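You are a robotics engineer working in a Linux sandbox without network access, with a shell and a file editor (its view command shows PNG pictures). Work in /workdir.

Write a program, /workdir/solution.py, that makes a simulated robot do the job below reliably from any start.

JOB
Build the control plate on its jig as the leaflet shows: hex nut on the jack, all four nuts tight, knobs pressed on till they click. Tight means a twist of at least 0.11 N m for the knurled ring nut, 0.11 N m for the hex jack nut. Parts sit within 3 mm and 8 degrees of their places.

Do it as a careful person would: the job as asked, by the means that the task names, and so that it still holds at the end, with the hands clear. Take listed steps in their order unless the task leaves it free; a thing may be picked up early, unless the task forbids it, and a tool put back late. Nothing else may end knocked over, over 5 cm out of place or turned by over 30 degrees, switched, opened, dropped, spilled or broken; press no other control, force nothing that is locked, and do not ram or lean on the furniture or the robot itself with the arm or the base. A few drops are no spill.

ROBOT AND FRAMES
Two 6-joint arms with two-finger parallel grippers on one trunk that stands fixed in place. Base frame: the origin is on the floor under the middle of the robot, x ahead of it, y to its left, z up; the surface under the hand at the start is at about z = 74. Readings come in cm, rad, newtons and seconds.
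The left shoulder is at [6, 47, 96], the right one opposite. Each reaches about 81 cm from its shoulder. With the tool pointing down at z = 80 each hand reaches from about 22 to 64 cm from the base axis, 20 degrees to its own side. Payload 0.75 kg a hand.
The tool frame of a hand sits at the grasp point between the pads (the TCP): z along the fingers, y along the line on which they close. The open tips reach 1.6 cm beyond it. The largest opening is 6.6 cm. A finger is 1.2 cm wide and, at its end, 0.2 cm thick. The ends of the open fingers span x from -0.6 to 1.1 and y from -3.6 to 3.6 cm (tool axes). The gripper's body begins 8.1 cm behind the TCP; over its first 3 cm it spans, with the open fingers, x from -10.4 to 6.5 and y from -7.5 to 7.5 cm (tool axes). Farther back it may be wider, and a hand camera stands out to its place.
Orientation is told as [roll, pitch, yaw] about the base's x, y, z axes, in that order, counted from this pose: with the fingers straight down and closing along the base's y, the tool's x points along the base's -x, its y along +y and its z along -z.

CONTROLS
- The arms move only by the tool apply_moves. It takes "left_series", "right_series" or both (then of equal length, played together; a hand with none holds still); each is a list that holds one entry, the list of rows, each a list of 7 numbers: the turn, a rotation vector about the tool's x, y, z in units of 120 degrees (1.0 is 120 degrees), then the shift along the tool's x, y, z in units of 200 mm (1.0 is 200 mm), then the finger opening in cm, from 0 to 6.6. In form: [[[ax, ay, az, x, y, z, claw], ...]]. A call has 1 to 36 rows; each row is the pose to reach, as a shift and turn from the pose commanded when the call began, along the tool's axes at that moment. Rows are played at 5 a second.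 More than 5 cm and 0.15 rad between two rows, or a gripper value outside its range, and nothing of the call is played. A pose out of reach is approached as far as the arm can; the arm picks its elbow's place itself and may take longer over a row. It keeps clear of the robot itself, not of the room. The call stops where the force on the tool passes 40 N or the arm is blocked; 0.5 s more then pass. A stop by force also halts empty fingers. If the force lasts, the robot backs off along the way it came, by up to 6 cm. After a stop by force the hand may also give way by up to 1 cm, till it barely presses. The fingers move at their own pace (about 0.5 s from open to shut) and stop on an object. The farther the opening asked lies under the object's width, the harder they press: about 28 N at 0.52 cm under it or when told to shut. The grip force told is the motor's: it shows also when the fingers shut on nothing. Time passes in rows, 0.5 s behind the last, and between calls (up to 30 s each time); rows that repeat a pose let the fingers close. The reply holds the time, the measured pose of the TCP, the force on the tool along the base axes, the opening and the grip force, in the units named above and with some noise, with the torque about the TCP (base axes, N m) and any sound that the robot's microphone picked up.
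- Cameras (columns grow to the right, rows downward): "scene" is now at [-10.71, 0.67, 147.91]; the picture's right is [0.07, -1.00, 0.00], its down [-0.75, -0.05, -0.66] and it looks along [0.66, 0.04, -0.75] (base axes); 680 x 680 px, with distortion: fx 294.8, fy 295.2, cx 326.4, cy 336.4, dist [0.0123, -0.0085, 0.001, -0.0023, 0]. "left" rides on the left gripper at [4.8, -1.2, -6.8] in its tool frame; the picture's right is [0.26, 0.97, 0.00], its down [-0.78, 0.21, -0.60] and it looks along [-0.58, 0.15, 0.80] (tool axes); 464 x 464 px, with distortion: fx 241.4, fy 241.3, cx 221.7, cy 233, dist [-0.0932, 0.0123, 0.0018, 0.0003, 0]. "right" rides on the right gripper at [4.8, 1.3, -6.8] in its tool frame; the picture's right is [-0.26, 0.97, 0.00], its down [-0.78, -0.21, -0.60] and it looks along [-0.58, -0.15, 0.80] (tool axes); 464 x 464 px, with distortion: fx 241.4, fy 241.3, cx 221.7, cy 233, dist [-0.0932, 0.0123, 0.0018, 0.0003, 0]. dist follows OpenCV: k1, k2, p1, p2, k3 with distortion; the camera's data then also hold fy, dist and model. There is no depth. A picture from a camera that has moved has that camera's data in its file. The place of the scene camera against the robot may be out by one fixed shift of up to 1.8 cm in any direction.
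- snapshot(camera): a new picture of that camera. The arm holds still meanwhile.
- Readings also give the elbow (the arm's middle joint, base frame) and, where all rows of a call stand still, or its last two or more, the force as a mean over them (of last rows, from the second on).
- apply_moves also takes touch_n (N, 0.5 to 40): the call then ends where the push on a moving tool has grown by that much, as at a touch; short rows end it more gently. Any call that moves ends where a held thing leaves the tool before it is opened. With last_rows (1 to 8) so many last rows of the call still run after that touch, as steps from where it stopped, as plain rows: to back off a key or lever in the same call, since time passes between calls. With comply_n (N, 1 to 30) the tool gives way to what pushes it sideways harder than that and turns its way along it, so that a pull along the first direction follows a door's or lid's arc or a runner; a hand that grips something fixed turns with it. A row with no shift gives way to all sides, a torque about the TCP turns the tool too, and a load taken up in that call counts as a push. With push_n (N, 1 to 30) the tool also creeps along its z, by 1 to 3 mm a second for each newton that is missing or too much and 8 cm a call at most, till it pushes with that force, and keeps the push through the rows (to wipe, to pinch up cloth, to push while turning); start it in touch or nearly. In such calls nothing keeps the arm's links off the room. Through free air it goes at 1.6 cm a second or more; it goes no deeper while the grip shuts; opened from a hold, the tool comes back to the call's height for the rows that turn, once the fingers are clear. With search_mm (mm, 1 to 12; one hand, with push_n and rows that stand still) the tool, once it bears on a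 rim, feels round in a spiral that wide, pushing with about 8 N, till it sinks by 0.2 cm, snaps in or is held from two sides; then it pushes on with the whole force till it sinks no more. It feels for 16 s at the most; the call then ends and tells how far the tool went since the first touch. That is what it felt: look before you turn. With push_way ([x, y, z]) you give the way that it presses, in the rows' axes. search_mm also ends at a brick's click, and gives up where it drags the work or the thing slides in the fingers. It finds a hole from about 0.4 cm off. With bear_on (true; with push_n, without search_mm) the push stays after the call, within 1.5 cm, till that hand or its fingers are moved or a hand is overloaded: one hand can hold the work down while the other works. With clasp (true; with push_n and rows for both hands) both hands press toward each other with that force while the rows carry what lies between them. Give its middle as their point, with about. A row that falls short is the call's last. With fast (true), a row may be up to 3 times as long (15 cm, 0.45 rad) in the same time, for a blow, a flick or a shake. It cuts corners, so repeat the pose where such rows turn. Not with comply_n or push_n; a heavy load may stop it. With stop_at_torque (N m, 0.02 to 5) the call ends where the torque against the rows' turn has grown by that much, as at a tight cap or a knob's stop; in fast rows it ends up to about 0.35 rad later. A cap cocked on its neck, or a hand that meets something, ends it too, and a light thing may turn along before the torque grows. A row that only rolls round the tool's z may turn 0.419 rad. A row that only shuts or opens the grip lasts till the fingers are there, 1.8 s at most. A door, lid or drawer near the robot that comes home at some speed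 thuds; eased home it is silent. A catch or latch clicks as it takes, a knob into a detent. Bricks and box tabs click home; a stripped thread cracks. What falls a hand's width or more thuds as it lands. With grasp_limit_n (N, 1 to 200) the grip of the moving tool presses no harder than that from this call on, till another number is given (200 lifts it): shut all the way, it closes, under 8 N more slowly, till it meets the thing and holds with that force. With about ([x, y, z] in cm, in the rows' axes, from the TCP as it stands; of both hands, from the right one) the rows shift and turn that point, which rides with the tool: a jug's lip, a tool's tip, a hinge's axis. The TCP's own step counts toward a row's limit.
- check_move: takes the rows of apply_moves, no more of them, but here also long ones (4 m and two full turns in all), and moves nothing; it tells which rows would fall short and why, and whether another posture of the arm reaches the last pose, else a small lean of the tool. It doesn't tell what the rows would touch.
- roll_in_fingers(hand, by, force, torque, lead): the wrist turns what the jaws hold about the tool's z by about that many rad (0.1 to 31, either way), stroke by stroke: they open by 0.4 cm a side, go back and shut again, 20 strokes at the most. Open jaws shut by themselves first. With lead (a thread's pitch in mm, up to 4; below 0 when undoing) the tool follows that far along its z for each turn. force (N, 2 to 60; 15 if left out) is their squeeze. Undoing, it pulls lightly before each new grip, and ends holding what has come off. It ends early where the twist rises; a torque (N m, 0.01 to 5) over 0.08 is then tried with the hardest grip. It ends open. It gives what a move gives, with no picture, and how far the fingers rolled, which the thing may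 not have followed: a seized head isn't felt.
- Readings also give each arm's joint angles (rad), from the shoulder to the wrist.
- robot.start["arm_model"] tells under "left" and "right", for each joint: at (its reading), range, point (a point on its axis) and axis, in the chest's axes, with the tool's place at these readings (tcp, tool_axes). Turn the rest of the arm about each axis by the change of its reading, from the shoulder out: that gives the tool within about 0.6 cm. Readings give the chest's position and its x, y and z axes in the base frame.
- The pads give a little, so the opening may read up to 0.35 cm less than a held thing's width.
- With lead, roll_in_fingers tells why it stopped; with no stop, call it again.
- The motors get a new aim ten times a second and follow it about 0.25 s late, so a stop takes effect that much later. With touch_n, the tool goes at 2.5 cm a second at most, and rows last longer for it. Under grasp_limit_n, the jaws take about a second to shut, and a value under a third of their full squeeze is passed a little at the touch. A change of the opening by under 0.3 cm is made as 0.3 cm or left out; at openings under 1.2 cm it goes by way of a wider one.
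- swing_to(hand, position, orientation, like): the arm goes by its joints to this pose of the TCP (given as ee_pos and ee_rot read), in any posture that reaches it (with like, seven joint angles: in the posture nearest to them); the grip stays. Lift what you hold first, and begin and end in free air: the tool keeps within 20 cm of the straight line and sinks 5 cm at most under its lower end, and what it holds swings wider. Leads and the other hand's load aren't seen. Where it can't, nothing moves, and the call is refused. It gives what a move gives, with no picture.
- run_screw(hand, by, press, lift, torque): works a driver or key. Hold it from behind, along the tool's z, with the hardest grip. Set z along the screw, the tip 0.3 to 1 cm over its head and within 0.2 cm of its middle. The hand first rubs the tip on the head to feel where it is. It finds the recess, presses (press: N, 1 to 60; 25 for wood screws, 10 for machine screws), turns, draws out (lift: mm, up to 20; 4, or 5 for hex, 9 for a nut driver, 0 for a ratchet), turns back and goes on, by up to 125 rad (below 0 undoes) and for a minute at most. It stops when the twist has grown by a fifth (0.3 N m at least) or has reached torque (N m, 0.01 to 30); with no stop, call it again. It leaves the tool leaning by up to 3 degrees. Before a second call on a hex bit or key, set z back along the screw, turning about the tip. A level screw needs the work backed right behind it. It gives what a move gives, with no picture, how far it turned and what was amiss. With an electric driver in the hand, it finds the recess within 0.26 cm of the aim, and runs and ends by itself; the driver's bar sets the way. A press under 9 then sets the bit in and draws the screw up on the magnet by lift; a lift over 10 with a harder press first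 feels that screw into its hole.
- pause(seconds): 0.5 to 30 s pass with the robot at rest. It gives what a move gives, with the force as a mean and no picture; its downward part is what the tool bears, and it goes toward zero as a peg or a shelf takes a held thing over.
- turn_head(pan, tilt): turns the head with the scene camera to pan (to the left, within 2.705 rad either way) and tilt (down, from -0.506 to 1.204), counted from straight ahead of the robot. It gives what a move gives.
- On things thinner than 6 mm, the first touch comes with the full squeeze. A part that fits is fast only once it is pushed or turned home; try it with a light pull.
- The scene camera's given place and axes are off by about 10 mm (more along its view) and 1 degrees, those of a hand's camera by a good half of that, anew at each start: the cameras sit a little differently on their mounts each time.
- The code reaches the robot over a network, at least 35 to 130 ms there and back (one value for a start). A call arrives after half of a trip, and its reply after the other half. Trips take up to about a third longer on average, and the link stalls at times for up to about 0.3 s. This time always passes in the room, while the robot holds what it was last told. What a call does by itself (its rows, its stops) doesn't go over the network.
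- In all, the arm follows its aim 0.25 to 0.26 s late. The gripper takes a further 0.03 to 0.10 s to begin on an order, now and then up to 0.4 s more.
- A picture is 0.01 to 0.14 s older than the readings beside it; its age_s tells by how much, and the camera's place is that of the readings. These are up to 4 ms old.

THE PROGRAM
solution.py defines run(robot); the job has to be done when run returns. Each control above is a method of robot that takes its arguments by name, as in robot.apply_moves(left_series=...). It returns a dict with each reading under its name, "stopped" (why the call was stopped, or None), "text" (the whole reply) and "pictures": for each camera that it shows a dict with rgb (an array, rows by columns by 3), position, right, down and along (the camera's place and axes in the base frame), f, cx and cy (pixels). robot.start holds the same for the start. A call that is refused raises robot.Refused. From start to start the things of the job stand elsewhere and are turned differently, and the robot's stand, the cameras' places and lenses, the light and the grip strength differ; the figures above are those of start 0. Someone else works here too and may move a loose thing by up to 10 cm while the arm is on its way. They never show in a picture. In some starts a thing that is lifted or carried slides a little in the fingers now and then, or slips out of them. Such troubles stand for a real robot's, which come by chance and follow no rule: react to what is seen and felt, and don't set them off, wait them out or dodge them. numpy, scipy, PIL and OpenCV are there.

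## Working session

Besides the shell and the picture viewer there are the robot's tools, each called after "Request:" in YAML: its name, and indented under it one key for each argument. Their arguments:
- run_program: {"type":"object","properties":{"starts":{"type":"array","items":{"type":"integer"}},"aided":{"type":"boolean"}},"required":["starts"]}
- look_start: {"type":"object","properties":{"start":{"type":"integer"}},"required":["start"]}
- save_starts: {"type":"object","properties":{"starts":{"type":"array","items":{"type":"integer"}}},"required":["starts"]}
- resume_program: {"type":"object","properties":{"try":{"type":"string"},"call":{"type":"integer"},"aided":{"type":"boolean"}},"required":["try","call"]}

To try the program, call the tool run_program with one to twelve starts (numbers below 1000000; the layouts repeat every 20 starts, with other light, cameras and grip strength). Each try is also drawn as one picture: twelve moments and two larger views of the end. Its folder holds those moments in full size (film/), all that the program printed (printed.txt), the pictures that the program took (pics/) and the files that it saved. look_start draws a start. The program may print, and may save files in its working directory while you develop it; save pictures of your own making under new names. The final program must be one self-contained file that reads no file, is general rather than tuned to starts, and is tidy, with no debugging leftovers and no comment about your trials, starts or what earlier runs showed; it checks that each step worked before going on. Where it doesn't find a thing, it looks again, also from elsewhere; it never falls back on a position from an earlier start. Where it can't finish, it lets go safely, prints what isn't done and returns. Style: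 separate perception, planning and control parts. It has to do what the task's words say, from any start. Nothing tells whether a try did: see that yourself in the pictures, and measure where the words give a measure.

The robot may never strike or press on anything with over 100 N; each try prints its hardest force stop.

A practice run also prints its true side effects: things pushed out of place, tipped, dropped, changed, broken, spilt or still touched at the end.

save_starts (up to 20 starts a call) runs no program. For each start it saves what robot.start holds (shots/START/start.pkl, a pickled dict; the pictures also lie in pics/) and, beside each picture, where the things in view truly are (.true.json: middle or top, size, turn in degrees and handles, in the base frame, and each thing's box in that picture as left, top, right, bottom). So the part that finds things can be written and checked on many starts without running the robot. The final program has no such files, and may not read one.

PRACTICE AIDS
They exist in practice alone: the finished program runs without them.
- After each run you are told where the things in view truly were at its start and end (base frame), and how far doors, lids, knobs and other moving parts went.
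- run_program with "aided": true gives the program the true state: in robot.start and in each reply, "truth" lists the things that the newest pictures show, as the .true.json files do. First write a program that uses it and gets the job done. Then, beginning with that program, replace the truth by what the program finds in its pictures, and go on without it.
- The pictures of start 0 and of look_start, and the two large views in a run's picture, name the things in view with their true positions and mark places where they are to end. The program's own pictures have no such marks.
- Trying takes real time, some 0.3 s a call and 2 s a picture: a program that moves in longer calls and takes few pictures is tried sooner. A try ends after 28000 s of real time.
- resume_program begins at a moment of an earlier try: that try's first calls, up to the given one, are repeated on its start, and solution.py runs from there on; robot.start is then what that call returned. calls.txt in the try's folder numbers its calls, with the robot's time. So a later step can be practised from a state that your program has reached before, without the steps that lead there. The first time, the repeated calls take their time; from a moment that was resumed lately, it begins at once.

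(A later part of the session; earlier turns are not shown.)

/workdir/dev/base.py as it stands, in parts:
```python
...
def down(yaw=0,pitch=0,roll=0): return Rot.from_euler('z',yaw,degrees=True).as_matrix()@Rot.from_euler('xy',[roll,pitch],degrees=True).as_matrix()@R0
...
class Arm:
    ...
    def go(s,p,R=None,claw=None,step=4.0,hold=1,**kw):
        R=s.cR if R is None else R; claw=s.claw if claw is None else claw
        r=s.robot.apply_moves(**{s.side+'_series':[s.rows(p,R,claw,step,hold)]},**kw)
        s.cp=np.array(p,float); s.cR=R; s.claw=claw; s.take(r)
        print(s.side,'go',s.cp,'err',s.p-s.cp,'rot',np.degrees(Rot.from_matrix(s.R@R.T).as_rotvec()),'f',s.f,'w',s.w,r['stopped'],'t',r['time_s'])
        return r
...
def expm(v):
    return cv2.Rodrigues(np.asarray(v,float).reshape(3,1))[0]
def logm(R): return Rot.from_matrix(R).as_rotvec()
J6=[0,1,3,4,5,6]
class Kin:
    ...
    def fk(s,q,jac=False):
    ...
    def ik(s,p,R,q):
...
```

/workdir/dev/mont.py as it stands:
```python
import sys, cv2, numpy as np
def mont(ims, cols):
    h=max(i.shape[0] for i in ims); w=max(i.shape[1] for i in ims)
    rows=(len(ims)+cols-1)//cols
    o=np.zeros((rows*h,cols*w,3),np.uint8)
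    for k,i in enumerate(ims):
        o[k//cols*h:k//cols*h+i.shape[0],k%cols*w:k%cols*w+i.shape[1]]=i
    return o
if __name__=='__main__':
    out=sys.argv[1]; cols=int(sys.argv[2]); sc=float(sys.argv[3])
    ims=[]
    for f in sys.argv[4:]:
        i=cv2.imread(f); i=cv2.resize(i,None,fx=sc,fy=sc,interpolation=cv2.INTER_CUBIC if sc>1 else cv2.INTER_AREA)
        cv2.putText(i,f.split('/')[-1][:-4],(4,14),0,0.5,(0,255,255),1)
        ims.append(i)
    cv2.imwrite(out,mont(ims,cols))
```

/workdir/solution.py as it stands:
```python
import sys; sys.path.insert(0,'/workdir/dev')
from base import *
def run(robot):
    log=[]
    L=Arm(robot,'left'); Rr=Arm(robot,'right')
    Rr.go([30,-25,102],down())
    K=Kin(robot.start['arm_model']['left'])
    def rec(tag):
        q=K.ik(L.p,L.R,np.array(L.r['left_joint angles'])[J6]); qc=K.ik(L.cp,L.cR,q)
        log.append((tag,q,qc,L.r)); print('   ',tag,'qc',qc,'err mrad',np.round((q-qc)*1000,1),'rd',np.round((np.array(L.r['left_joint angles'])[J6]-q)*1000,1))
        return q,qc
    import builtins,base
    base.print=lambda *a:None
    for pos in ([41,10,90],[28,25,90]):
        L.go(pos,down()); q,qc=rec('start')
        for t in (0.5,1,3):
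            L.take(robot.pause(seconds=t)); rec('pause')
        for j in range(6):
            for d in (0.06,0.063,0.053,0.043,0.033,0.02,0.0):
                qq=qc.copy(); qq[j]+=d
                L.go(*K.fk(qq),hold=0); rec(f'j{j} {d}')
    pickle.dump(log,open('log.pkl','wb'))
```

```bash
cd /workdir; head -46 runs/005_start0/printed.txt | sed 's/qc.*err mrad//; s/ rd.*//'; sed -n 47,72p runs/005_start0/printed.txt | sed 's/qc.*err mrad//; s/ rd.*//'
```

```text
right go [ 30. -25. 102.] err [ 0.17  0.32 -0.48] rot [-0.515  0.574 -0.227] f [5.7 6.3 1.9] w 6.59 None t 1.6
    start  [ 4.1 -7.7  0.7  0.   7.   2.1]
    pause  [ 3.4 -7.6  0.1  1.4  6.   1.1]
    pause  [ 4.1 -6.6 -3.  -0.1  6.7  4.1]
    pause  [ 3.3 -4.2 -7.   1.3  7.   3. ]
    j0 0.06  [-4.4 -2.8 -9.1  2.1  7.  -2.9]
    j0 0.063  [-4.9 -3.9 -7.2  3.5  4.7 -1.7]
    j0 0.053  [ 2.9 -3.3 -8.6  3.5  5.5 -3. ]
    j0 0.043  [ 2.1 -3.2 -8.1  3.5  4.9 -2.8]
    j0 0.033  [ 2.6 -2.8 -8.4  2.1  6.3 -2.9]
    j0 0.02  [ 2.2 -2.8 -7.8  2.1  5.6 -4.3]
    j0 0.0  [ 3.5 -3.  -7.5  2.8  4.8 -2.2]
    j1 0.06  [ 2.3 -8.3 -8.7  2.8  5.  -2. ]
    j1 0.063  [  1.9 -11.5  -6.5   4.2   1.6  -2.8]
    j1 0.053  [ 1.6 -1.3 -6.2  4.2  1.1 -3.1]
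    j1 0.043  [ 2.1  8.7 -6.2  2.8  2.5 -2.2]
    j1 0.033  [ 2.3 19.  -6.7  1.2  1.4 -2.6]
    j1 0.02  [ 1.6 32.5 -8.3  2.1  7.3 -2.6]
    j1 0.0  [ 2.2 37.5 -7.9  0.2  5.  -3.1]
    j2 0.06  [  1.5  32.8 -12.1   2.8   0.6  -4.9]
    j2 0.063  [  1.6  32.5 -14.8   2.4   2.7  -0.9]
    j2 0.053  [ 1.6 30.8 -2.3  2.3 -2.3 -0.7]
    j2 0.043  [ 1.4 32.2  4.2  2.4  2.6 -0.9]
    j2 0.033  [ 2.  31.5  5.8  1.3  1.1 -1.6]
    j2 0.02  [ 1.  30.2  3.3  1.6  3.1 -1.2]
    j2 0.0  [ 1.1 30.3 11.4  1.9  1.4 -1.9]
    j3 0.06  [ 0.8 30.2  7.  -3.7 -0.  -1.8]
    j3 0.063  [ 0.8 30.4  5.6 -3.9 -1.8 -2.4]
    j3 0.053  [ 1.5 28.8  7.3  3.9 -3.9 -1.2]
    j3 0.043  [ 1.1 28.7  6.1  5.1 -2.4 -0.4]
    j3 0.033  [ 0.  28.   6.3  6.8 -3.6 -3.4]
    j3 0.02  [ 1.3 27.7  4.5  8.1 -2.6 -1.2]
    j3 0.0  [ 0.8 28.   1.3  6.   2.3 -1. ]
    j4 0.06  [ 0.4 26.   3.   5.3 -2.9 -1.7]
    j4 0.063  [ 0.8 26.   2.1  4.1 -3.5 -0.1]
    j4 0.053  [ 0.2 26.1  0.7  4.7  7.  -0.7]
    j4 0.043  [ 0.1 26.6 -1.2  2.2 13.5 -2.1]
    j4 0.033  [ 0.8 25.  -1.5  1.9  9.9 -0.7]
    j4 0.02  [ 0.1 25.1 -2.1  2.8  5.  -1.2]
    j4 0.0  [-0.1 25.4 -2.7  2.3  5.6 -0.8]
    j5 0.06  [ 0.4 24.6 -2.3  1.   6.  -4. ]
    j5 0.063  [ 0.3 24.1 -3.9  1.1  8.1 -5.2]
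    j5 0.053  [-0.1 24.  -4.8  1.7  8.3  4.2]
    j5 0.043  [ 0.  23.9 -4.9  2.   7.8  1.3]
    j5 0.033  [-0.6 24.2 -6.9  3.2  9.4  1.4]
    j5 0.02  [-0.4 22.7 -6.   2.   8.  -0. ]
    j5 0.0  [-0.6 22.2 -5.9  2.2  7.6  1.7]
    start  [  2.4  22.  -12.2   4.2   3.6   2.1]
    pause  [  2.   21.  -10.5   2.6   4.4   2.6]
    pause  [ 2.  20.3 -9.3  2.6  3.8  2.6]
    pause  [ 0.4 17.6 -5.9  4.2  1.7  0.1]
    j0 0.06  [-3.6 17.9 -5.9  2.5 -1.4  1. ]
    j0 0.063  [-3.6 17.  -4.8  3.3 -2.3 -3.4]
    j0 0.053  [ 2.9 17.5 -5.4  3.3 -2.2 -2.9]
    j0 0.043  [ 1.2 16.5 -5.   3.3 -1.6 -4.6]
    j0 0.033  [-0.1 16.3 -4.3  4.1 -2.8 -7.4]
    j0 0.02  [-0.  15.  -2.7  6.6 -3.8 -9.6]
    j0 0.0  [ -0.6  14.6  -2.9  10.   -3.1 -13. ]
    j1 0.06  [ -0.8 -13.1  -4.5   7.7   3.6  -1.5]
    j1 0.063  [  0.1 -14.3  -4.    6.9   3.3  -0.3]
    j1 0.053  [ 0.1 -4.3 -4.   6.9  3.3 -0.3]
    j1 0.043  [ 0.1  5.5 -4.1  6.9  3.7 -0.3]
    j1 0.033  [-0.3 15.3 -4.3  7.7  2.  -1.1]
    j1 0.02  [ 0.4 20.3 -4.9  4.3  0.7 -0.3]
    j1 0.0  [ 0.7 17.2 -4.2  5.9 -1.  -0.6]
    j2 0.06  [ 0.9 16.1 -8.9  2.7 -2.9  0.3]
    j2 0.063  [ 0.2 15.2 -4.9  3.5 -6.9 -0.9]
    j2 0.053  [-0.3 15.7  4.6  5.1 -5.4 -2.4]
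    j2 0.043  [ 0.3 14.  11.9  5.  -6.6 -3.6]
    j2 0.033  [ 0.5 14.1 11.   4.2 -5.1 -2.6]
    j2 0.02  [ 0.5 15.3 11.9  5.  -3.4 -2.8]
    j2 0.0  [-0.9 13.3 10.3  5.  -5.2 -3.7]
```

```bash
cd /workdir; cat > dev/e3.py <<'E'
import sys; sys.path.insert(0,'/workdir/dev')
from base import *
import base
def run(robot):
    base.print=lambda *a:None
    t0=time.time()
    P=np.array([t for t in robot.start['truth'] if t['name']=='bare control plate'][0]['centre']); P[2]=74
    rng=np.random.default_rng(int(P[0]*100+P[1]+50))
    arms={s:Arm(robot,s) for s in ('left','right')}
    park={'left':[28,32,102],'right':[28,-32,102]}
    for s in arms: arms[s].go(park[s],down())
    log=[]
    for s,A in arms.items():
        K=Kin(robot.start['arm_model'][s]); q=np.array(A.r[s+'_joint angles'])[J6]
        n=0
        while n<30:
            aim=P+np.array([-11+rng.uniform(-3,5),rng.uniform(-8,8) if s=='left' else rng.uniform(-20,4),2])
            yaw=rng.uniform(-120,120) if n%3 else rng.uniform(-20,20)
            lean=rng.normal(0,10,2)*(n%2)
            R=Rot.from_euler('xy',lean,degrees=True).as_matrix()@down(yaw)
            d=rng.uniform(13,26) if n%5 else rng.uniform(26,36)
            look=np.array([-0.4,0,0.9]); look/=np.linalg.norm(look)
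            p=aim-R@look*d-R@np.array([4.8,0,-6.8])
            if p[2]<82.5: continue
            body=[p+R@np.array([x,y,-8.1]) for x in(-10.4,6.5) for y in (-7.5,7.5)]
            if max(b[0] for b in body)>P[0]+12: continue
            q1=K.ik(p,R,q)
            if q1 is None or q1[2]<0.3 or abs(q1[5])>2.9 or abs(q1[3])>1: continue
            mid=np.array(p); 
            if A.cp[2]<88: A.go(A.cp+[0,0,88-A.cp[2]],hold=0)
            dv=logm(A.cR.T@R); 
            if abs(q1[5]-q[5])>2.5: A.go(*K.fk((q+q1)/2+np.r_[0,-0.1,0,0,0,0]),hold=0)
            q=q1
            A.go(p,R); r=robot.snapshot(camera=s)
            log.append(dict(side=s,pic=r['pictures'][s],r=A.r,cp=A.cp,cR=A.cR)); n+=1
        A.go(A.cp+[0,0,8]); A.go(park[s],down())
    pickle.dump(dict(log=log,start=robot.start,P=P),open('log.pkl','wb'))
    print(time.time()-t0)
E
cp dev/e3.py solution.py
```

```text
(no output)
```

Request:
run_program:
  starts: [0,3,5,12]
  aided: true

```text
start 0: the program ran to its end; ended at 178 s after 153 calls; force stops 0; side effects: none; picture: runs/006_start0/film.png
truly, at the start (base frame, cm): control pot middle [29.2, 15.0, 75.6], turned -15.0 degrees; control pot middle [29.8, -6.3, 75.6], turned 106.0 degrees; control pot middle [49.1, 36.2, 75.6], turned 136.0 degrees; jack socket middle [51.9, 22.1, 75.5], turned 4.0 degrees; bare control plate middle [52.0, 10.0, 75.8], turned -90.0 degrees; brass washer middle [37.3, -6.0, 75.7], turned 95.0 degrees; brass washer middle [41.8, -5.9, 75.7], turned 90.0 degrees; brass washer middle [47.1, -7.5, 74.6], turned 99.0 degrees; brass washer middle [50.6, -5.9, 75.7], turned 90.0 degrees; knurled ring nut middle [37.4, -11.5, 75.8], turned 90.0 degrees; knurled ring nut middle [41.8,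 -11.5, 75.8], turned 90.0 degrees; knurled ring nut middle [46.2, -11.5, 75.8], turned 90.0 degrees; hex jack nut middle [50.6, -11.5, 75.8], turned 90.0 degrees; cream dome knob middle [27.9, 20.5, 74.9], turned 30.0 degrees; cream dome knob middle [34.7, 24.0, 74.9], turned 161.0 degrees; cream dome knob middle [30.3, 5.9, 74.9], turned 87.0 degrees
truly, at the end (base frame, cm): control pot middle [29.2, 15.0, 75.6], turned -15.0 degrees; control pot middle [29.8, -6.3, 75.6], turned 106.0 degrees; control pot middle [49.1, 36.2, 75.6], turned 136.0 degrees; jack socket middle [51.9, 22.1, 75.5], turned 4.0 degrees; bare control plate middle [52.0, 10.0, 75.8], turned -90.0 degrees; brass washer middle [37.3, -6.0, 75.7], turned 95.0 degrees; brass washer middle [41.8, -5.9, 75.7], turned 90.0 degrees; brass washer middle [50.6, -5.9, 75.7], turned 90.0 degrees; knurled ring nut middle [37.4, -11.5, 75.8], turned 90.0 degrees; cream dome knob middle [27.9, 20.5, 74.9], turned 30.0 degrees; cream dome knob middle [34.7, 24.0, 74.9], turned 161.0 degrees; cream dome knob middle [30.3, 5.9, 74.9], turned 87.0 degrees; yellow lead middle [33.5, -27.5, 74.2]; blue lead middle [33.5, -39.0, 74.2]; red pickup middle [28.5, 47.5, 75.0], turned -87.0 degrees; yellow plug middle [44.4, -29.9, 74.5], turned -90.0 degrees
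131.21383333206177

start 3: the program ran to its end; ended at 197 s after 155 calls; force stops 0; side effects: none; picture: runs/006_start3/film.png
truly, at the start (base frame, cm): control pot middle [58.0, 23.3, 75.6], turned 89.0 degrees; control pot middle [56.3, 12.9, 75.6], turned -98.0 degrees; control pot middle [45.8, 26.8, 75.6], turned 8.0 degrees; jack socket middle [52.1, -7.0, 75.5], turned 33.0 degrees; bare control plate middle [57.0, 0.0, 75.8], turned -90.0 degrees; brass washer middle [42.4, -15.9, 75.7], turned 90.0 degrees; brass washer middle [47.0, -17.8, 74.6], turned 93.0 degrees; brass washer middle [51.5, -18.1, 74.6], turned 96.0 degrees; brass washer middle [55.6, -15.9, 75.7], turned 90.0 degrees; knurled ring nut middle [42.4, -21.5, 75.8], turned 90.0 degrees; knurled ring nut middle [46.8, -21.5, 75.8], turned 90.0 degrees; knurled ring nut middle [51.2, -21.5, 75.8], turned 90.0 degrees; hex jack nut middle [55.6, -21.5, 75.8], turned 90.0 degrees; cream dome knob middle [59.6, 31.2, 74.9], turned -120.0 degrees; cream dome knob middle [37.0, 13.0, 74.9], turned -109.0 degrees; cream dome knob middle [51.8, 1.5, 74.9], turned -2.0 degrees
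truly, at the end (base frame, cm): control pot middle [58.0, 23.3, 75.6], turned 89.0 degrees; control pot middle [56.3, 12.9, 75.6], turned -98.0 degrees; control pot middle [45.8, 26.8, 75.6], turned 8.0 degrees; jack socket middle [52.1, -7.0, 75.5], turned 33.0 degrees; bare control plate middle [57.0, 0.0, 75.8], turned -90.0 degrees; brass washer middle [42.4, -15.9, 75.7], turned 90.0 degrees; brass washer middle [47.0, -17.8, 74.6], turned 93.0 degrees; knurled ring nut middle [42.4, -21.5, 75.8], turned 90.0 degrees; knurled ring nut middle [46.8, -21.5, 75.8], turned 90.0 degrees; knurled ring nut middle [51.2, -21.5, 75.8], turned 90.0 degrees; hex jack nut middle [55.6, -21.5, 75.8], turned 90.0 degrees; cream dome knob middle [59.6, 31.2, 74.9], turned -120.0 degrees; cream dome knob middle [37.0, 13.0, 74.9], turned -109.0 degrees; cream dome knob middle [51.8, 1.5, 74.9], turned -2.0 degrees; red pickup middle [33.5, 37.5, 75.0], turned -87.0 degrees; yellow lead middle [38.5, -37.5, 74.2]
142.04962801933289

start 5: the program ran to its end; ended at 186 s after 152 calls; force stops 0; side effects: none; picture: runs/006_start5/film.png
truly, at the start (base frame, cm): control pot middle [43.0, 10.6, 75.6], turned -76.0 degrees; control pot middle [45.6, -11.7, 75.6], turned 96.0 degrees; control pot middle [48.0, 3.9, 75.6], turned -167.0 degrees; jack socket middle [46.8, -16.7, 75.5], turned 35.0 degrees; bare control plate middle [52.0, -10.0, 75.8], turned -90.0 degrees; brass washer middle [37.4, -25.9, 75.7], turned 90.0 degrees; brass washer middle [41.8, -25.9, 75.7], turned 90.0 degrees; brass washer middle [46.2, -25.9, 75.7], turned 90.0 degrees; brass washer middle [50.6, -25.9, 75.7], turned 90.0 degrees; knurled ring nut middle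 [37.4, -31.5, 75.8], turned 90.0 degrees; knurled ring nut middle [41.8, -31.5, 75.8], turned 90.0 degrees; knurled ring nut middle [46.2, -31.5, 75.8], turned 90.0 degrees; hex jack nut middle [50.6, -31.5, 75.8], turned 90.0 degrees; cream dome knob middle [44.4, 18.9, 74.9], turned 32.0 degrees; cream dome knob middle [32.0, -7.0, 74.9], turned 24.0 degrees; cream dome knob middle [47.2, -5.8, 74.9], turned -28.0 degrees
truly, at the end (base frame, cm): control pot middle [43.0, 10.6, 75.6], turned -76.0 degrees; control pot middle [45.6, -11.7, 75.6], turned 96.0 degrees; control pot middle [48.0, 3.9, 75.6], turned -167.0 degrees; jack socket middle [46.8, -16.7, 75.5], turned 35.0 degrees; bare control plate middle [52.0, -10.0, 75.8], turned -90.0 degrees; brass washer middle [37.4, -25.9, 75.7], turned 90.0 degrees; brass washer middle [41.8, -25.9, 75.7], turned 90.0 degrees; brass washer middle [46.2, -25.9, 75.7], turned 90.0 degrees; brass washer middle [50.6, -25.9, 75.7], turned 90.0 degrees; knurled ring nut middle [37.4, -31.5, 75.8], turned 90.0 degrees; knurled ring nut middle [41.8, -31.5, 75.8], turned 90.0 degrees; knurled ring nut middle [46.2, -31.5, 75.8], turned 90.0 degrees; hex jack nut middle [50.6, -31.5, 75.8], turned 90.0 degrees; cream dome knob middle [44.4, 18.9, 74.9], turned 32.0 degrees; cream dome knob middle [32.0, -7.0, 74.9], turned 24.0 degrees; cream dome knob middle [47.2, -5.8, 74.9], turned -28.0 degrees
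143.29848527908325

start 12: the program ran to its end; ended at 191 s after 152 calls; force stops 0; side effects: none; picture: runs/006_start12/film.png
truly, at the start (base frame, cm): control pot middle [30.5, -1.4, 75.6], turned 99.0 degrees; control pot middle [25.1, -7.3, 75.6], turned -85.0 degrees; control pot middle [51.4, 21.9, 75.6], turned -19.0 degrees; jack socket middle [40.4, 19.0, 75.5], turned -23.0 degrees; bare control plate middle [52.0, 0.0, 75.8], turned -90.0 degrees; brass washer middle [37.4, -15.9, 75.7], turned 90.0 degrees; brass washer middle [41.8, -15.9, 75.7], turned 90.0 degrees; brass washer middle [46.1, -17.6, 74.6], turned 91.0 degrees; brass washer middle [50.7, -18.2, 74.6], turned 89.0 degrees; knurled ring nut middle [37.4, -21.5, 75.8], turned 90.0 degrees; knurled ring nut middle [41.8, -21.5, 75.8], turned 90.0 degrees; knurled ring nut middle [46.2, -21.5, 75.8], turned 90.0 degrees; hex jack nut middle [50.6, -21.5, 75.8], turned 90.0 degrees; cream dome knob middle [30.8, 23.7, 74.9], turned -116.0 degrees; cream dome knob middle [44.6, 23.3, 74.9], turned -19.0 degrees; cream dome knob middle [29.2, 6.2, 74.9], turned 116.0 degrees
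truly, at the end (base frame, cm): control pot middle [30.5, -1.4, 75.6], turned 99.0 degrees; control pot middle [25.1, -7.3, 75.6], turned -85.0 degrees; control pot middle [51.4, 21.9, 75.6], turned -19.0 degrees; jack socket middle [40.4, 19.0, 75.5], turned -23.0 degrees; bare control plate middle [52.0, 0.0, 75.8], turned -90.0 degrees; brass washer middle [37.4, -15.9, 75.7], turned 90.0 degrees; brass washer middle [41.8, -15.9, 75.7], turned 90.0 degrees; brass washer middle [46.1, -17.6, 74.6], turned 91.0 degrees; knurled ring nut middle [37.4, -21.5, 75.8], turned 90.0 degrees; knurled ring nut middle [41.8, -21.5, 75.8], turned 90.0 degrees; knurled ring nut middle [46.2, -21.5, 75.8], turned 90.0 degrees; hex jack nut middle [50.6, -21.5, 75.8], turned 90.0 degrees; cream dome knob middle [30.8, 23.7, 74.9], turned -116.0 degrees; cream dome knob middle [44.6, 23.3, 74.9], turned -19.0 degrees; cream dome knob middle [29.2, 6.2, 74.9], turned 116.0 degrees; red pickup middle [28.5, 37.5, 75.0], turned -87.0 degrees
137.92803025245667
```

```bash
cd /workdir; ls runs
```

```text
002_start1
003_start0
004_start0
005_start0
006_start0
006_start12
006_start3
006_start5
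```

```bash
cd /workdir; python3 - <<'E'
import sys; sys.path.insert(0,'dev')
from mont import mont
import cv2,pickle,numpy as np
ims=[]
for s in range(12):
    d=pickle.load(open(f'shots/{s}/start.pkl','rb'))
    im=d['pictures']['left' if s<8 else 'right']['rgb'][::-1,::-1,::-1].copy()
    for k in (170,340): cv2.line(im,(k,230),(k,320),(255,0,0),1)
    ims.append(cv2.resize(im,(348,348),interpolation=cv2.INTER_AREA))
cv2.imwrite('v/m.png',mont(ims,4))
E
```

```text
(no output)
```

View /workdir/v/m.png

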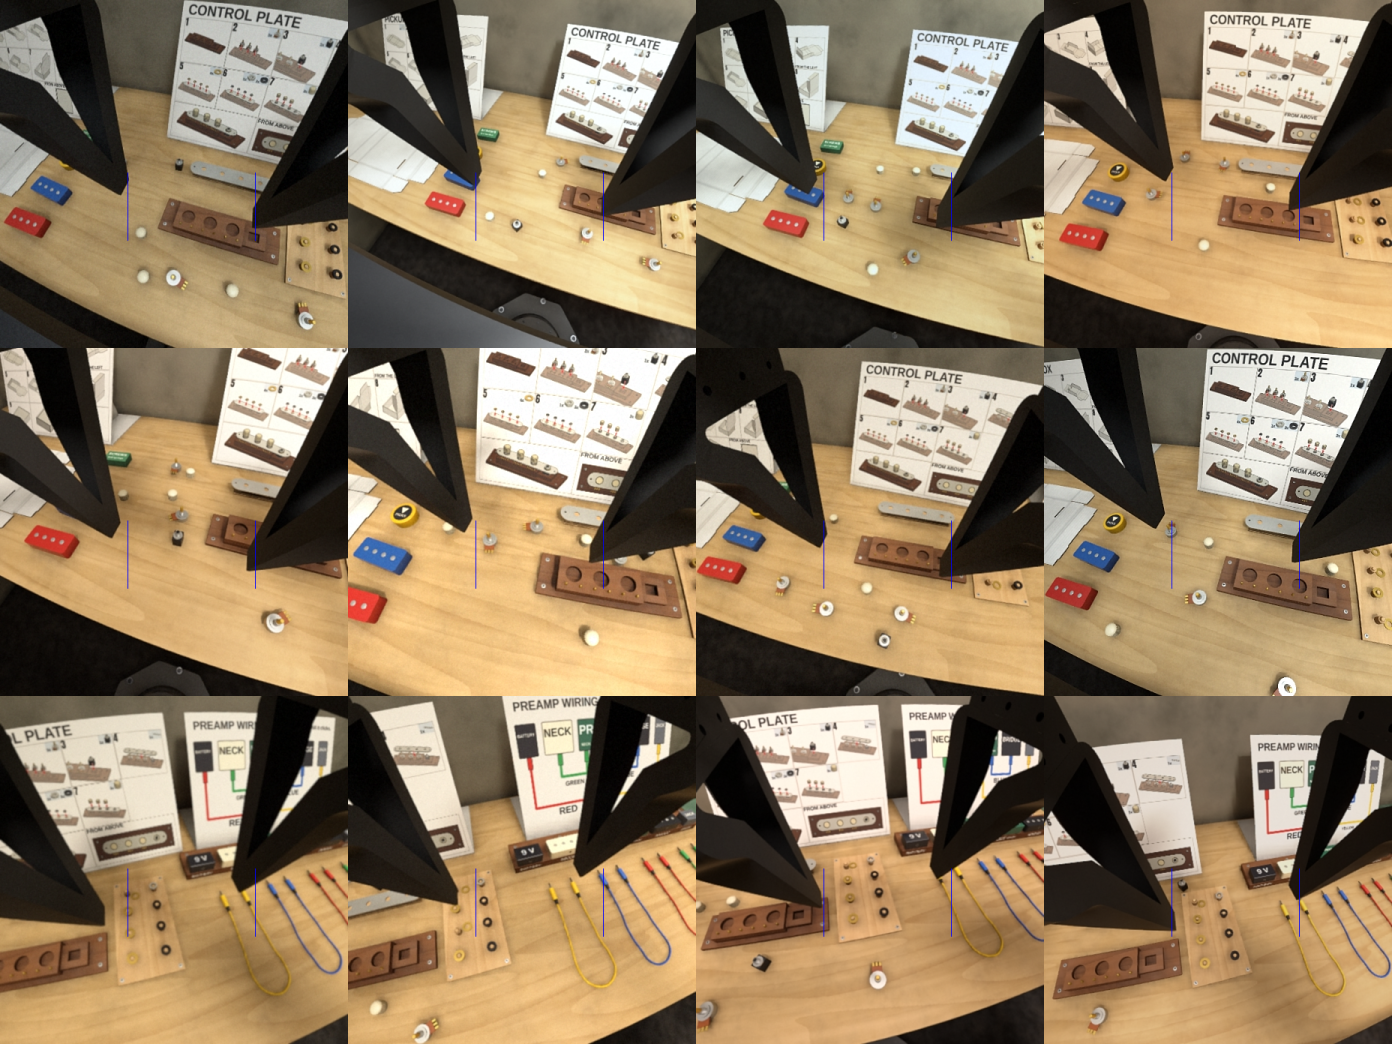

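```bash
cd /workdir; cat > dev/ba0.py <<'E'
import sys; sys.path.insert(0,'dev')
from base import *
from scipy.optimize import least_squares
obs={
6:(789,0,dict(Sfl=(1022,454),Snl=(972,537),Sfr=(1455,596),Snr=(1450,712),p1=(1018,540),p2=(1065,560),p3=(1114,579),p4=(1167,599),p5=(1222,619),p6=(1279,638),c1=(1065,512),c2=(1158,548),c3=(1261,583),qfl=(1343,591),qfr=(1389,604),qnr=(1385,648),qnl=(1333,635),Bfl=(1020,431),Bnl=(941,552),Bfr=(1478,577),Bnr=(1474,753),Tnl=(988,555),Tnr=(1301,673),Tfr=(1325,535),Lfr=(1421,585),Lnr=(1415,692),h1=(1170,322),h2=(1240,341),h3=(1314,360),h4=(1391,381),e1=(1134,314))),
7:(0,789,dict(Snl=(197,1322),p1=(269,1328),p2=(339,1355),p3=(416,1385),p4=(497,1413),p5=(580,1442),p6=(662,1468),c1=(333,1289),c2=(472,1337),c3=(623,1386),Bnl=(153,1345),Tnl=(224,1347),Tnr=(696,1517),Tfr=(698,1317),h1=(448,1055),h2=(538,1076),h3=(632,1100),e1=(403,1044),qfl=(722,1393),qnl=(720,1451))),
8:(789,789,dict(Sfl=(898,1165),Snl=(822,1254),Sfr=(1416,1335),Snr=(1401,1486),p1=(855,1247),p2=(903,1270),p3=(958,1294),p4=(1017,1319),p5=(1083,1347),p6=(1156,1375),c1=(918,1219),c2=(1021,1260),c3=(1146,1305),qfl=(1259,1321),qfr=(1322,1336),qnr=(1311,1399),qnl=(1241,1382),Bfr=(1447,1313),Bnr=(1433,1545),Tnr=(1186,1422),Tfr=(1237,1258),Lnr=(1348,1457),h1=(1088,1025),h2=(1166,1042),h3=(1251,1061),h4=(1343,1083),e2=(1392,1095))),
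11:(0,789,dict(Sfl=(408,1021),Snl=(374,1076),c1=(481,1034),c2=(583,1058),p1=(445,1046),p2=(498,1058),p3=(552,1070),p4=(608,1083),Bnl=(345,1095),Bfl=(398,1008),Tnl=(410,1058),Tfl=(447,995),h1=(527,930),h2=(597,941),h3=(671,954),pot=(410,1285),jack=(436,902))),
9:(0,0,dict(h1=(267,477),h2=(366,511),h3=(475,547),h4=(590,583),e1=(220,460),e2=(651,601),Sfl=(40,698),Bfl=(49,652),Tfl=(61,714),jack=(136,421)))}
N=dict(sx0=-13.5,sx1=-8.5,sy=10,zb=0.8,px=-13,pdy=1.1,pz=2.7,cx=-11,pitch=4.4,zt=2.3,qx=1.05,qy=.9,zl=1.5,bx0=-14.5,bx1=-7.5,by=11,tx0=-14,tx1=-9,tyl=8.8,tyr=-4.4,lx=2,ly=-8.8,e=8.4)
def model(v):
    g=type('G',(),dict(zip(N,v)))
    M={}
    for a,x,X,T in(('n',g.sx0,g.bx0,g.tx0),('f',g.sx1,g.bx1,g.tx1)):
        s=1 if a=='f' else -1
        for b,t in(('l',1),('r',-1)):
            M['S'+a+b]=(x,t*g.sy,g.zb); M['B'+a+b]=(X,t*g.by,g.zb); M['T'+a+b]=(T,g.tyl if t>0 else g.tyr,g.zt); M['q'+a+b]=(g.cx+s*g.qx,-1.5*g.pitch+t*g.qy,g.zl)
        M['L'+a+'r']=(g.cx+s*g.lx,g.ly,g.zl)
    for i in range(4):
        y=(1.5-i)*g.pitch
        M[f'h{i+1}']=(0,y,1.85); M[f'c{i+1}']=(g.cx,y,g.zt); M[f'p{2*i+1}']=(g.px,y+g.pdy,g.pz); M[f'p{2*i+2}']=(g.px,y-g.pdy,g.pz)
    M['e1']=(0,g.e,1.85);M['e2']=(0,-g.e,1.85);M['jack']=(-.1,12.1,3.1)
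    return M
pics={k:pickle.load(open(f'runs/004_start0/a{k}.pkl','rb'))['pictures']['left'] for k in obs}
def res(x):
    M=model(x[:len(N)]); o=[]
    for i,(k,(ox,oy,d)) in enumerate(obs.items()):
        p=pics[k]; e=x[len(N)+6*i:][:6]
        R=expm(e[3:])@np.c_[p['right'],p['down'],p['along']]; c=p['position']+e[:3]
        K=np.array([[p['f'],0,p['cx']],[0,p['fy'],p['cy']],[0,0,1]])
        ks=[n for n in d if n in M]
        X=(np.array([M[n] for n in ks])+[52,10,74]-c)@R
        uv=cv2.projectPoints(X,np.zeros(3),np.zeros(3),K,p['dist'])[0][:,0]
        m=463-((np.array([d[n] for n in ks])-[ox,oy]+.5)/1.7-.5)
        o+=[(uv-m).ravel(),e[:3]*.3,e[3:]*3]
    return np.concatenate(o)
r=least_squares(res,np.r_[list(N.values()),np.zeros(30)],loss='soft_l1')
print({k:round(float(v),2) for k,v in zip(N,r.x)},np.std(r.fun))
for e in r.x[len(N):].reshape(-1,6): print(e[:3],np.degrees(e[3:]))
E
python3 dev/ba0.py
```

```text
{'sx0': -14.29, 'sx1': -9.91, 'sy': 10.46, 'zb': 0.83, 'px': -13.82, 'pdy': 1.05, 'pz': 2.71, 'cx': -12.09, 'pitch': 4.24, 'zt': 2.37, 'qx': 0.85, 'qy': 0.98, 'zl': 1.65, 'bx0': -15.44, 'bx1': -8.78, 'by': 11.42, 'tx0': -14.65, 'tx1': -9.5, 'tyl': 8.55, 'tyr': -4.23, 'lx': 1.97, 'ly': -8.59, 'e': 8.56} 0.7376318625987025
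[0.562 0.421 0.089] [-0.716  2.221  3.984]
[ 0.573  0.449 -0.02 ] [-0.82   2.056  4.326]
[0.572 0.422 0.012] [-0.643  2.117  4.056]
[ 0.39   0.148 -0.263] [0.762 1.128 4.902]
[0.737 0.41  0.107] [-0.801  2.787  3.473]
```

```bash
cd /workdir; cat > dev/vis.py <<'E'
import numpy as np, cv2
from scipy.spatial import ConvexHull
from scipy.spatial.transform import Rotation as Rot
def expm(v): return cv2.Rodrigues(np.asarray(v,float).reshape(3,1))[0]
def logm(R): return Rot.from_matrix(R).as_rotvec()
def pose(p=(0,0,0),R=None):
    T=np.eye(4); T[:3,3]=p
    if R is not None: T[:3,:3]=R
    return T
def inv(T): return pose(-T[:3,:3].T@T[:3,3],T[:3,:3].T)
def app(T,X): return np.asarray(X,float)@T[:3,:3].T+T[:3,3]
def twist(d,pivot):
    R=expm(d[3:]); return pose(pivot-R@pivot+d[:3],R)
def circle(r,x=0,y=0,n=32):
    a=np.arange(n)*2*np.pi/n
    r=r*(1+(np.pi/n)**2/3) if n>8 else r
    return np.c_[x+r*np.cos(a),y+r*np.sin(a)]
def rect(x0,x1,y0,y1): return np.array([[x0,y0],[x1,y0],[x1,y1],[x0,y1]],float)
def at(o,z): return np.c_[o,np.full(len(o),z)]
def along(a,b,step):
    n=int(np.linalg.norm(b-a)/step+0.877) or 1
    t=(np.arange(n)[:,None]+.5)/n
    return a+t*(b-a),np.tile((b-a)/n,(n,1))
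class Solid:
    def __init__(s,pts,step=0.25,holes=(),name=''):
        s.name=name
        pts=np.asarray(pts,float); h=ConvexHull(pts); s.pts=pts
        s.planes=h.equations[np.unique(h.equations.round(6),axis=0,return_index=True)[1]]
        s.mid=pts.mean(0); s.rad=np.linalg.norm(pts-s.mid,axis=1).max()
        E={}
        for i,(sx,nb) in enumerate(zip(h.simplices,h.neighbors)):
            for k,j in enumerate(nb):
                if h.equations[i,:3]@h.equations[j,:3]<0.99999: E[tuple(sorted(np.delete(sx,k)))]=(h.equations[i,:3],h.equations[j,:3])
        X=[];T=[];N=[]
        for (a,b),n in sorted(E.items()):
            x,t=along(pts[a],pts[b],step); X.append(x);T.append(t);N+=[n]*len(x)
        for ring,n in holes:
            for a,b in zip(ring,np.roll(ring,1,0)):
                x,t=along(a,b,step); X.append(x);T.append(t);N+=[(n,n)]*len(x)
        s.X=np.vstack(X); s.T=np.vstack(T); s.N=np.array(N,float)
        c=(s.N[:,0]*s.N[:,1]).sum(1); s.sharp=(c<0.7)|(c>0.99999)
    def seen(s,eye):
        f=np.einsum('nkj,nj->nk',s.N,eye-s.X)>0
        return (f[:,0]!=f[:,1])|(f[:,0]&s.sharp)
    def hides(s,X,eye,margin=0.):
        D=eye-X; t=np.clip(((s.mid-X)*D).sum(1)/(D*D).sum(1),0,1)
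        near=np.linalg.norm(X+t[:,None]*D-s.mid,axis=1)<s.rad+margin+.01
        out=np.zeros(len(X),bool)
        if near.any():
            a=X[near]@s.planes[:,:3].T+s.planes[:,3]-margin; b=D[near]@s.planes[:,:3].T
            with np.errstate(divide='ignore',invalid='ignore'): t=-a/b
            lo=np.where(b<0,t,0).max(1).clip(0); hi=np.where(b>0,t,1).min(1).clip(None,1)
            out[near]=hi>lo
        return out
def prism(o,z0,z1,holes=(),top=None,step=.25,name='',both=False):
    hs=[(at(h,z1),(0,0,1)) for h in holes]+([(at(h,z0),(0,0,-1)) for h in holes] if both else [])
    return Solid(np.vstack([at(o,z0),at(o if top is None else top,z1)]),step,hs,name)
class Shape:
    def __init__(s,solids):
        s.solids=solids; s.X=np.vstack([k.X for k in solids]); s.T=np.vstack([k.T for k in solids])
        s.owner=np.concatenate([np.full(len(k.X),i) for i,k in enumerate(solids)])
    def hides(s,X,eye,margin=0.):
        return np.any([k.hides(X,eye,margin) for k in s.solids],0)
    def seen(s,eye):
        i=np.flatnonzero(np.concatenate([k.seen(eye) for k in s.solids]))
        return i[~s.hides(s.X[i],eye,-0.004)]
class View:
    def __init__(s,pic):
        s.rgb=pic['rgb']; s.f=np.array([pic['f'],pic['fy']]); s.c=np.array([pic['cx'],pic['cy']]); s.dist=np.array(pic['dist'],float)
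        s.read=pose(pic['position'],Rot.from_matrix(np.c_[pic['right'],pic['down'],pic['along']]).as_matrix())
        s.T=s.read.copy(); s.size=s.rgb.shape[0]
        im=cv2.GaussianBlur(s.rgb.astype(np.float32),(0,0),0.7)
        s.im=im@np.array([[.33,1,0],[.34,-1,.8],[.33,0,-.8]],np.float32)
        s.level=cv2.GaussianBlur(s.im[...,0],(0,0),2)+0.25*np.median(s.im[...,0])
        s.gx=cv2.Sobel(s.im,-1,1,0)/8/s.level[...,None]; s.gy=cv2.Sobel(s.im,-1,0,1)/8/s.level[...,None]
    def px(s,X):
        C=(X-s.T[:3,3])@s.T[:3,:3]; z=np.maximum(C[...,2:],0.1); p=C[...,:2]/z
        r2=(p*p).sum(-1,keepdims=True); k1,k2,p1,p2,_=s.dist; r2=np.minimum(r2,6)
        xy=p[...,:1]*p[...,1:]
        return (p*(1+k1*r2+k2*r2*r2)+2*xy*[p1,p2]+(r2+2*p*p)*[p2,p1])*s.f+s.c
    def ray(s,uv):
        K=np.array([[s.f[0],0,s.c[0]],[0,s.f[1],s.c[1]],[0,0,1]])
        p=cv2.undistortPointsIter(np.asarray(uv,float).reshape(-1,1,2),K,s.dist,None,None,(3,30,1e-5))[:,0]
        return np.c_[p,np.ones(len(p))]@s.T[:3,:3].T
    def on(s,uv,z):
        d=s.ray(uv); return s.T[:3,3]+d*((z-s.T[2,3])/d[:,2:])
    def get(s,im,uv):
        sh=uv.shape[:-1]; m=uv.reshape(sh[0],-1,2).astype(np.float32)
        o=cv2.remap(im,m,None,cv2.INTER_LINEAR,borderMode=cv2.BORDER_REPLICATE)
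        return o.reshape(sh+im.shape[2:])
    def outline(s,shape,T,others=(),spacing=2.5):
        eye=s.T[:3,3]; i=shape.seen(app(inv(T),eye)); X=app(T,shape.X[i])
        u=s.px(X); t=s.px(X+shape.T[i]@T[:3,:3].T*.1)-u; L=np.linalg.norm(t,axis=1)+1e-9
        ok=(u>4).all(1)&(u<s.size-5).all(1)
        for sh,To,margin in others:
            I=inv(To); ok&=~sh.hides(app(I,X),app(I,eye),margin)
        n=np.c_[-t[:,1],t[:,0]]/L[:,None]
        return i[ok],X[ok],u[ok],n[ok],np.minimum(L[ok]*10/spacing,1)
    def strength(s,u,n):
        g=s.get(s.gx,u)*n[...,:1]+s.get(s.gy,u)*n[...,1:]
        return np.linalg.norm(g,axis=-1)
    def crisp(s,u,n):
        gx=s.get(s.gx,u); gy=s.get(s.gy,u)
        a=np.linalg.norm(gx*n[...,:1]+gy*n[...,1:],axis=-1); b=np.linalg.norm(gy*n[...,:1]-gx*n[...,1:],axis=-1)
        return (a-b)/(a+b+0.05)
    def edges(s,u,n,reach):
        t=np.arange(-reach-1,reach+1.01,.5); side=np.c_[-n[:,1],n[:,0]]
        g=0
        for k in (-1,0,1):
            p=(u+k*side)[:,None]+t[:,None]*n[:,None]; g=g+s.get(s.im,p)/3
        d=np.linalg.norm(g[:,2:]-g[:,:-2],axis=2); t=t[1:-1]
        a,b,c=d[:,:-2],d[:,1:-1],d[:,2:]
        peak=(b>a)&(b>=c)
        off=t[1:-1]+.25*(a-c)/np.minimum(a-2*b+c,-1e-6)*peak
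        st=b/s.get(s.level,u)[:,None]
        return off,peak*st**2/(st**2+0.04**2)
def jac(v,X,n,pivot):
    u=v.px(X); G=np.stack([((v.px(X+e*1e-3)-u)*n).sum(1)*1e3 for e in np.eye(3)],1)
    return np.c_[G,np.cross(X-pivot,G)]
def match(v,u,n,reach):
    off,st=v.edges(u,n,max(2,int(np.ceil(reach*2))))
    w=st*np.exp(-.5*(off/reach)**2); k=w.argmax(1); r=np.arange(len(u))
    return off[r,k],w[r,k]
def fit(v,shape,T,sig,pivot=None,others=(),reaches=(4,3,2,1.5,1,.8,.8),T0=None):
    T0=T if T0 is None else T0; pivot=T[:3,3].copy() if pivot is None else pivot
    D=T@inv(T0); d=np.r_[app(D,pivot)-pivot,logm(D[:3,:3])]; P=np.diag(1/np.square(sig))
    for reach in reaches:
        i,X,u,n,L=v.outline(shape,T,others)
        if len(i)<6: return T,0.,P
        off,w=match(v,u,n,reach); J=jac(v,X,n,pivot+d[:3]); W=w*L/(0.5+reach/2)**2
        H=J.T@(J*W[:,None])+P
        d=d+np.linalg.solve(H,J.T@(W*off)-P@d); T=twist(d,pivot)@T0
    return T,(w*L).sum()/L.sum(),H
def coarse(v,shape,T,radius,rolls=(0,),others=(),step=1.5):
    i,X,u,n,L=v.outline(shape,T,others)
    if len(i)<10: return T,0
    k=np.flatnonzero(np.diff(np.floor(np.r_[0,np.cumsum(L)]*min(1,300/L.sum())))>0); X,n=X[k],n[k]
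    g=np.arange(-radius,radius+.1,step); S=np.stack(np.meshgrid(g,g),-1).reshape(-1,2)
    eye=v.T[:3,3]; mid=X.mean(0); ax=(mid-eye)/np.linalg.norm(mid-eye); best=(-9,)
    for a in rolls:
        M=twist(np.r_[0,0,0,ax*a],eye); u=v.px(app(M,X))
        sc=v.crisp(u[:,None]+S,n[:,None]).mean(0); j=sc.argmax()
        if sc[j]>best[0]: best=(sc[j],M,S[j])
    sc,M,sft=best; r=v.ray(v.px(mid)+sft)[0]; r/=np.linalg.norm(r)
    return twist(np.r_[0,0,0,np.cross(ax,r)],eye)@M@T,sc
def draw(v,items,others=(),k=2,crop=None,flip=True):
    im=cv2.resize(v.rgb[...,::-1],None,fx=k,fy=k,interpolation=cv2.INTER_CUBIC)
    for j,(sh,T) in enumerate(items):
        i,X,u,n,L=v.outline(sh,T,list(others)+[(a,b,-.004) for a,b in items if b is not T])
        for p in u: cv2.circle(im,tuple(int(x) for x in np.round(((p+.5)*k-.5)*16)),10,[(0,255,0),(255,0,255),(255,255,0),(0,0,255)][j%4],-1,cv2.LINE_AA,4)
    if crop is not None:
        c,h=crop; im=cv2.getRectSubPix(im,(int(2*h*k),int(2*h*k)),tuple(float(x) for x in np.round((np.array(c)+.5)*k-.5)))
    return im[::-1,::-1].copy() if flip else im
E
cat > dev/geo.py <<'E'
from vis import *
G=dict(zb=.8,bx=3.33,by=11.4,zt=2.35,tx0=-2.6,tx1=2.6,tyl=8.5,tyr=-4.2,zl=1.65,lx=2.0,ly=-8.55,pitch=4.2,rp=1.27,qx=.85,qy=1.0,sx=2.2,sy=10.45,rs=.35,px=-1.75,pdy=1.05,rpin=.15,pz=2.8,
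 plx=12.,rh=.5,e=8.5,re=.2, nx0=-4.6,nx1=12.6,ny0=-23.5,ny1=-13.8,nz=.5,nsx=.7,nsy=.7)
def jig(G):
    g=type('G',(),G); ys=[(1.5-i)*g.pitch for i in range(4)]
    S=[prism(rect(-g.bx,g.bx,-g.by,g.by),0,g.zb,[circle(g.rs,a*g.sx,b*g.sy,12) for a in(1,-1) for b in(1,-1)],step=.4),
       prism(rect(g.tx0,g.tx1,g.tyr,g.tyl),g.zb,g.zt,[circle(g.rp,0,y) for y in ys[:3]],step=.4),
       prism(rect(-g.lx,g.lx,g.ly,g.tyr),g.zb,g.zl,[rect(-g.qx,g.qx,ys[3]-g.qy,ys[3]+g.qy)],step=.3)]
    S+=[prism(circle(g.rpin,g.px,y+d,8),g.zt,g.pz) for y in ys[:3] for d in(g.pdy,-g.pdy)]
    return S
def stadium(L,r):
    a=np.linspace(0,np.pi,17); c=np.c_[r*np.cos(a),L/2-r+r*np.sin(a)]
    return np.vstack([c,-c])
def plate(G,x=0,z=0):
    g=type('G',(),G); ys=[(1.5-i)*g.pitch for i in range(4)]
    return [prism(stadium(18.8,1.8)+[x,0],z,z+.2,[circle(g.rh,x,y,16) for y in ys]+[circle(g.re,x,y,10) for y in (g.e,-g.e)],step=.4)]
def board(G):
    g=type('G',(),G)
    return [prism(rect(g.nx0,g.nx1,g.ny0,g.ny1),0,g.nz,[circle(g.rs,x,y,12) for x in(g.nx0+g.nsx,g.nx1-g.nsx) for y in(g.ny0+g.nsy,g.ny1-g.nsy)],step=.5)]
E
cat > dev/t1.py <<'E'
import sys,pickle,time; sys.path.insert(0,'dev')
from geo import *
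from mont import mont
np.set_printoptions(precision=2,suppress=True,linewidth=200)
ST=Shape(jig(G)+plate(G,12,1.7)); BD=Shape(board(G))
out={}
for s in (0,3,5,12):
    D=pickle.load(open(f'runs/006_start{s}/log.pkl','rb')); O=pose(D['P']-[12,0,0]); ims=[]
    for k,e in enumerate(D['log']):
        v=View(e['pic']); t=time.time()
        T,sc=coarse(v,ST,O,45,np.radians([-6,-4,-2,0,2,4,6]))
        T,q,H=fit(v,ST,T,[1,1,1,.1,.1,.1],v.T[:3,3],reaches=(6,5,4,4,3,3,2,2,1.5,1,.8,.8))
        v.T=O@inv(T)@v.T; out[s,k]=(v.T,q)
        if s==0: print(k,round(sc,2),round(q,2),v.T[:3,3]-v.read[:3,3],np.degrees(logm(v.T[:3,:3]@v.read[:3,:3].T)),round(time.time()-t,2))
        if k%10==1: ims.append(draw(v,[(ST,O),(BD,O.copy())],k=1.1))
    cv2.imwrite(f'v/m{s}.png',mont(ims,3))
pickle.dump(out,open('dev/poses.pkl','wb'))
E
OMP_NUM_THREADS=1 python3 dev/t1.py
```

```text
0 0.42 0.74 [ 0.34  0.47 -0.24] [-0.84  1.62  3.47] 1.27
1 0.4 0.72 [ 0.3   0.72 -0.1 ] [-1.2   2.87  3.49] 1.21
2 0.25 0.68 [ 0.44  0.68 -0.08] [-0.76  2.23  3.97] 1.2
3 0.36 0.7 [ 0.42  0.46 -0.08] [-0.24  1.57  3.1 ] 1.19
4 0.35 0.69 [ 0.37  0.33 -0.25] [-1.03  1.37  4.  ] 1.07
5 0.3 0.74 [ 0.29  0.6  -0.33] [-0.54  2.14  4.  ] 1.12
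6 0.28 0.67 [ 0.5   0.5  -0.22] [-0.38  1.73  3.83] 1.12
7 0.26 0.52 [ 0.05  0.18 -0.07] [0.62 2.43 3.34] 1.2
8 0.28 0.7 [ 0.44  0.66 -0.3 ] [-0.15  1.84  3.78] 1.13
9 0.31 0.67 [ 0.5   0.3  -0.29] [-1.    1.7   4.19] 1.08
10 0.44 0.73 [ 0.11  0.47 -0.56] [-1.4   1.21  3.31] 1.16
11 0.4 0.73 [ 0.29  0.18 -0.34] [-1.62  1.61  3.85] 0.91
12 0.32 0.67 [ 0.49  0.46 -0.13] [-0.35  1.86  3.76] 0.95
13 0.37 0.67 [ 0.21  0.01 -0.26] [-1.5   2.14  3.83] 0.93
14 0.27 0.61 [ 0.03  0.01 -0.44] [-1.36  1.41  4.46] 0.94
15 0.34 0.66 [ 0.42  0.49 -0.34] [-0.91  1.52  4.16] 0.94
16 0.29 0.63 [ 0.26  0.08 -0.32] [-1.57  1.98  4.07] 0.91
17 0.31 0.61 [ 0.25 -0.22 -0.3 ] [-1.66  1.94  4.23] 0.96
18 0.29 0.64 [ 0.53  0.41 -0.1 ] [-0.71  1.71  3.7 ] 0.95
19 0.27 0.42 [-0.06 -0.02 -0.26] [ 0.15 -1.09  4.45] 0.95
20 0.38 0.73 [ 0.27  0.12 -0.45] [-2.03  1.99  3.1 ] 0.91
21 0.22 0.52 [ 0.29  0.54 -0.43] [-1.38 -0.2   4.56] 1.0
22 0.39 0.71 [ 0.44  0.42 -0.16] [-0.3   1.76  3.58] 0.98
23 0.24 0.7 [ 0.19  0.59 -0.18] [-0.32  2.26  4.24] 1.22
24 0.34 0.67 [ 0.39  0.51 -0.17] [-0.69  1.7   3.82] 1.08
25 0.32 0.7 [ 0.48  0.19 -0.31] [-1.67  1.8   4.28] 0.99
26 0.34 0.64 [ 0.52  0.3  -0.26] [-0.76  1.46  3.92] 1.03
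27 0.44 0.71 [ 0.41  0.37 -0.2 ] [-0.81  1.52  3.69] 0.96
28 0.26 0.54 [-0.98  0.64 -0.85] [ 0.2  -1.81  3.53] 0.99
29 0.25 0.69 [ 0.41  0.75 -0.31] [0.04 1.04 3.78] 0.95
30 0.33 0.59 [-0.36 -0.41 -0.83] [ 0.76 -0.6   3.33] 1.05
31 0.35 0.58 [-0.15 -0.19 -0.51] [ 0.13 -0.24  3.06] 1.11
32 0.33 0.54 [ 0.12 -0.23 -0.18] [0.14 0.41 3.14] 1.06
33 0.32 0.52 [ 0.11 -0.17 -0.23] [0.36 0.21 2.72] 1.06
34 0.44 0.64 [-0.25 -0.29 -0.53] [ 0.91 -0.04  2.58] 0.98
35 0.35 0.64 [-0.2  -0.34 -0.67] [ 0.47 -0.5   3.23] 1.14
36 0.23 0.46 [ 0.12  0.01 -0.26] [-0.12  0.13  2.64] 1.08
37 0.34 0.62 [-0.09 -0.35 -0.33] [ 0.1  -0.13  3.12] 1.1
38 0.45 0.62 [-0.11 -0.22 -0.31] [0.01 0.51 3.22] 1.05
39 0.19 0.42 [ 0.09  0.23 -0.17] [-1.2   0.26  2.38] 1.15
40 0.39 0.69 [ 0.07 -0.04 -0.33] [0.9  0.05 3.53] 1.09
41 0.17 0.33 [ 0.07  0.27 -0.14] [-0.26  0.45  2.19] 1.05
42 0.3 0.55 [ 0.13 -0.2  -0.19] [0.26 0.38 3.06] 1.1
43 0.23 0.41 [ 0.02 -0.01 -0.45] [0.72 0.2  2.92] 1.11
44 0.45 0.62 [ 0.14  0.2  -0.06] [0.57 0.53 3.09] 1.12
45 0.3 0.56 [-0.57 -0.55 -0.98] [ 1.55 -1.09  3.52] 1.15
46 0.42 0.63 [ 0.2   0.2  -0.05] [-0.57  1.52  2.46] 0.46
47 0.43 0.64 [ 0.2  -0.23 -0.23] [-1.23  0.63  1.92] 0.77
48 0.29 0.51 [ 0.03 -0.08 -0.35] [ 0.14 -0.16  2.94] 0.9
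49 0.39 0.61 [ 0.39  0.12 -0.22] [0.81 1.15 3.6 ] 0.87
50 0.4 0.61 [ 0.36  0.27 -0.16] [0.8  1.04 3.33] 0.98
51 0.33 0.58 [-0.1  -0.22 -0.34] [ 0.99 -0.57  3.14] 0.87
52 0.35 0.6 [ 0.03  0.17 -0.17] [0.57 0.39 2.95] 0.88
53 0.37 0.62 [ 0.06 -0.04 -0.32] [-0.05 -0.73  2.74] 0.91
54 0.34 0.52 [-0.41 -0.38 -0.49] [ 1.02 -1.23  2.84] 0.89
55 0.22 0.41 [-0.3   0.26 -0.51] [ 0.26 -0.58  2.78] 0.91
56 0.34 0.55 [-0.01  0.23 -0.07] [0.61 0.39 2.85] 0.92
57 0.31 0.59 [-0.07 -0.45 -0.29] [ 1.22 -0.81  3.22] 0.88
58 0.32 0.56 [-0.2  -0.28 -0.29] [ 0.3  -0.29  3.06] 0.85
59 0.34 0.61 [ 0.02 -0.28 -0.09] [ 1.28 -0.06  3.07] 0.85
```

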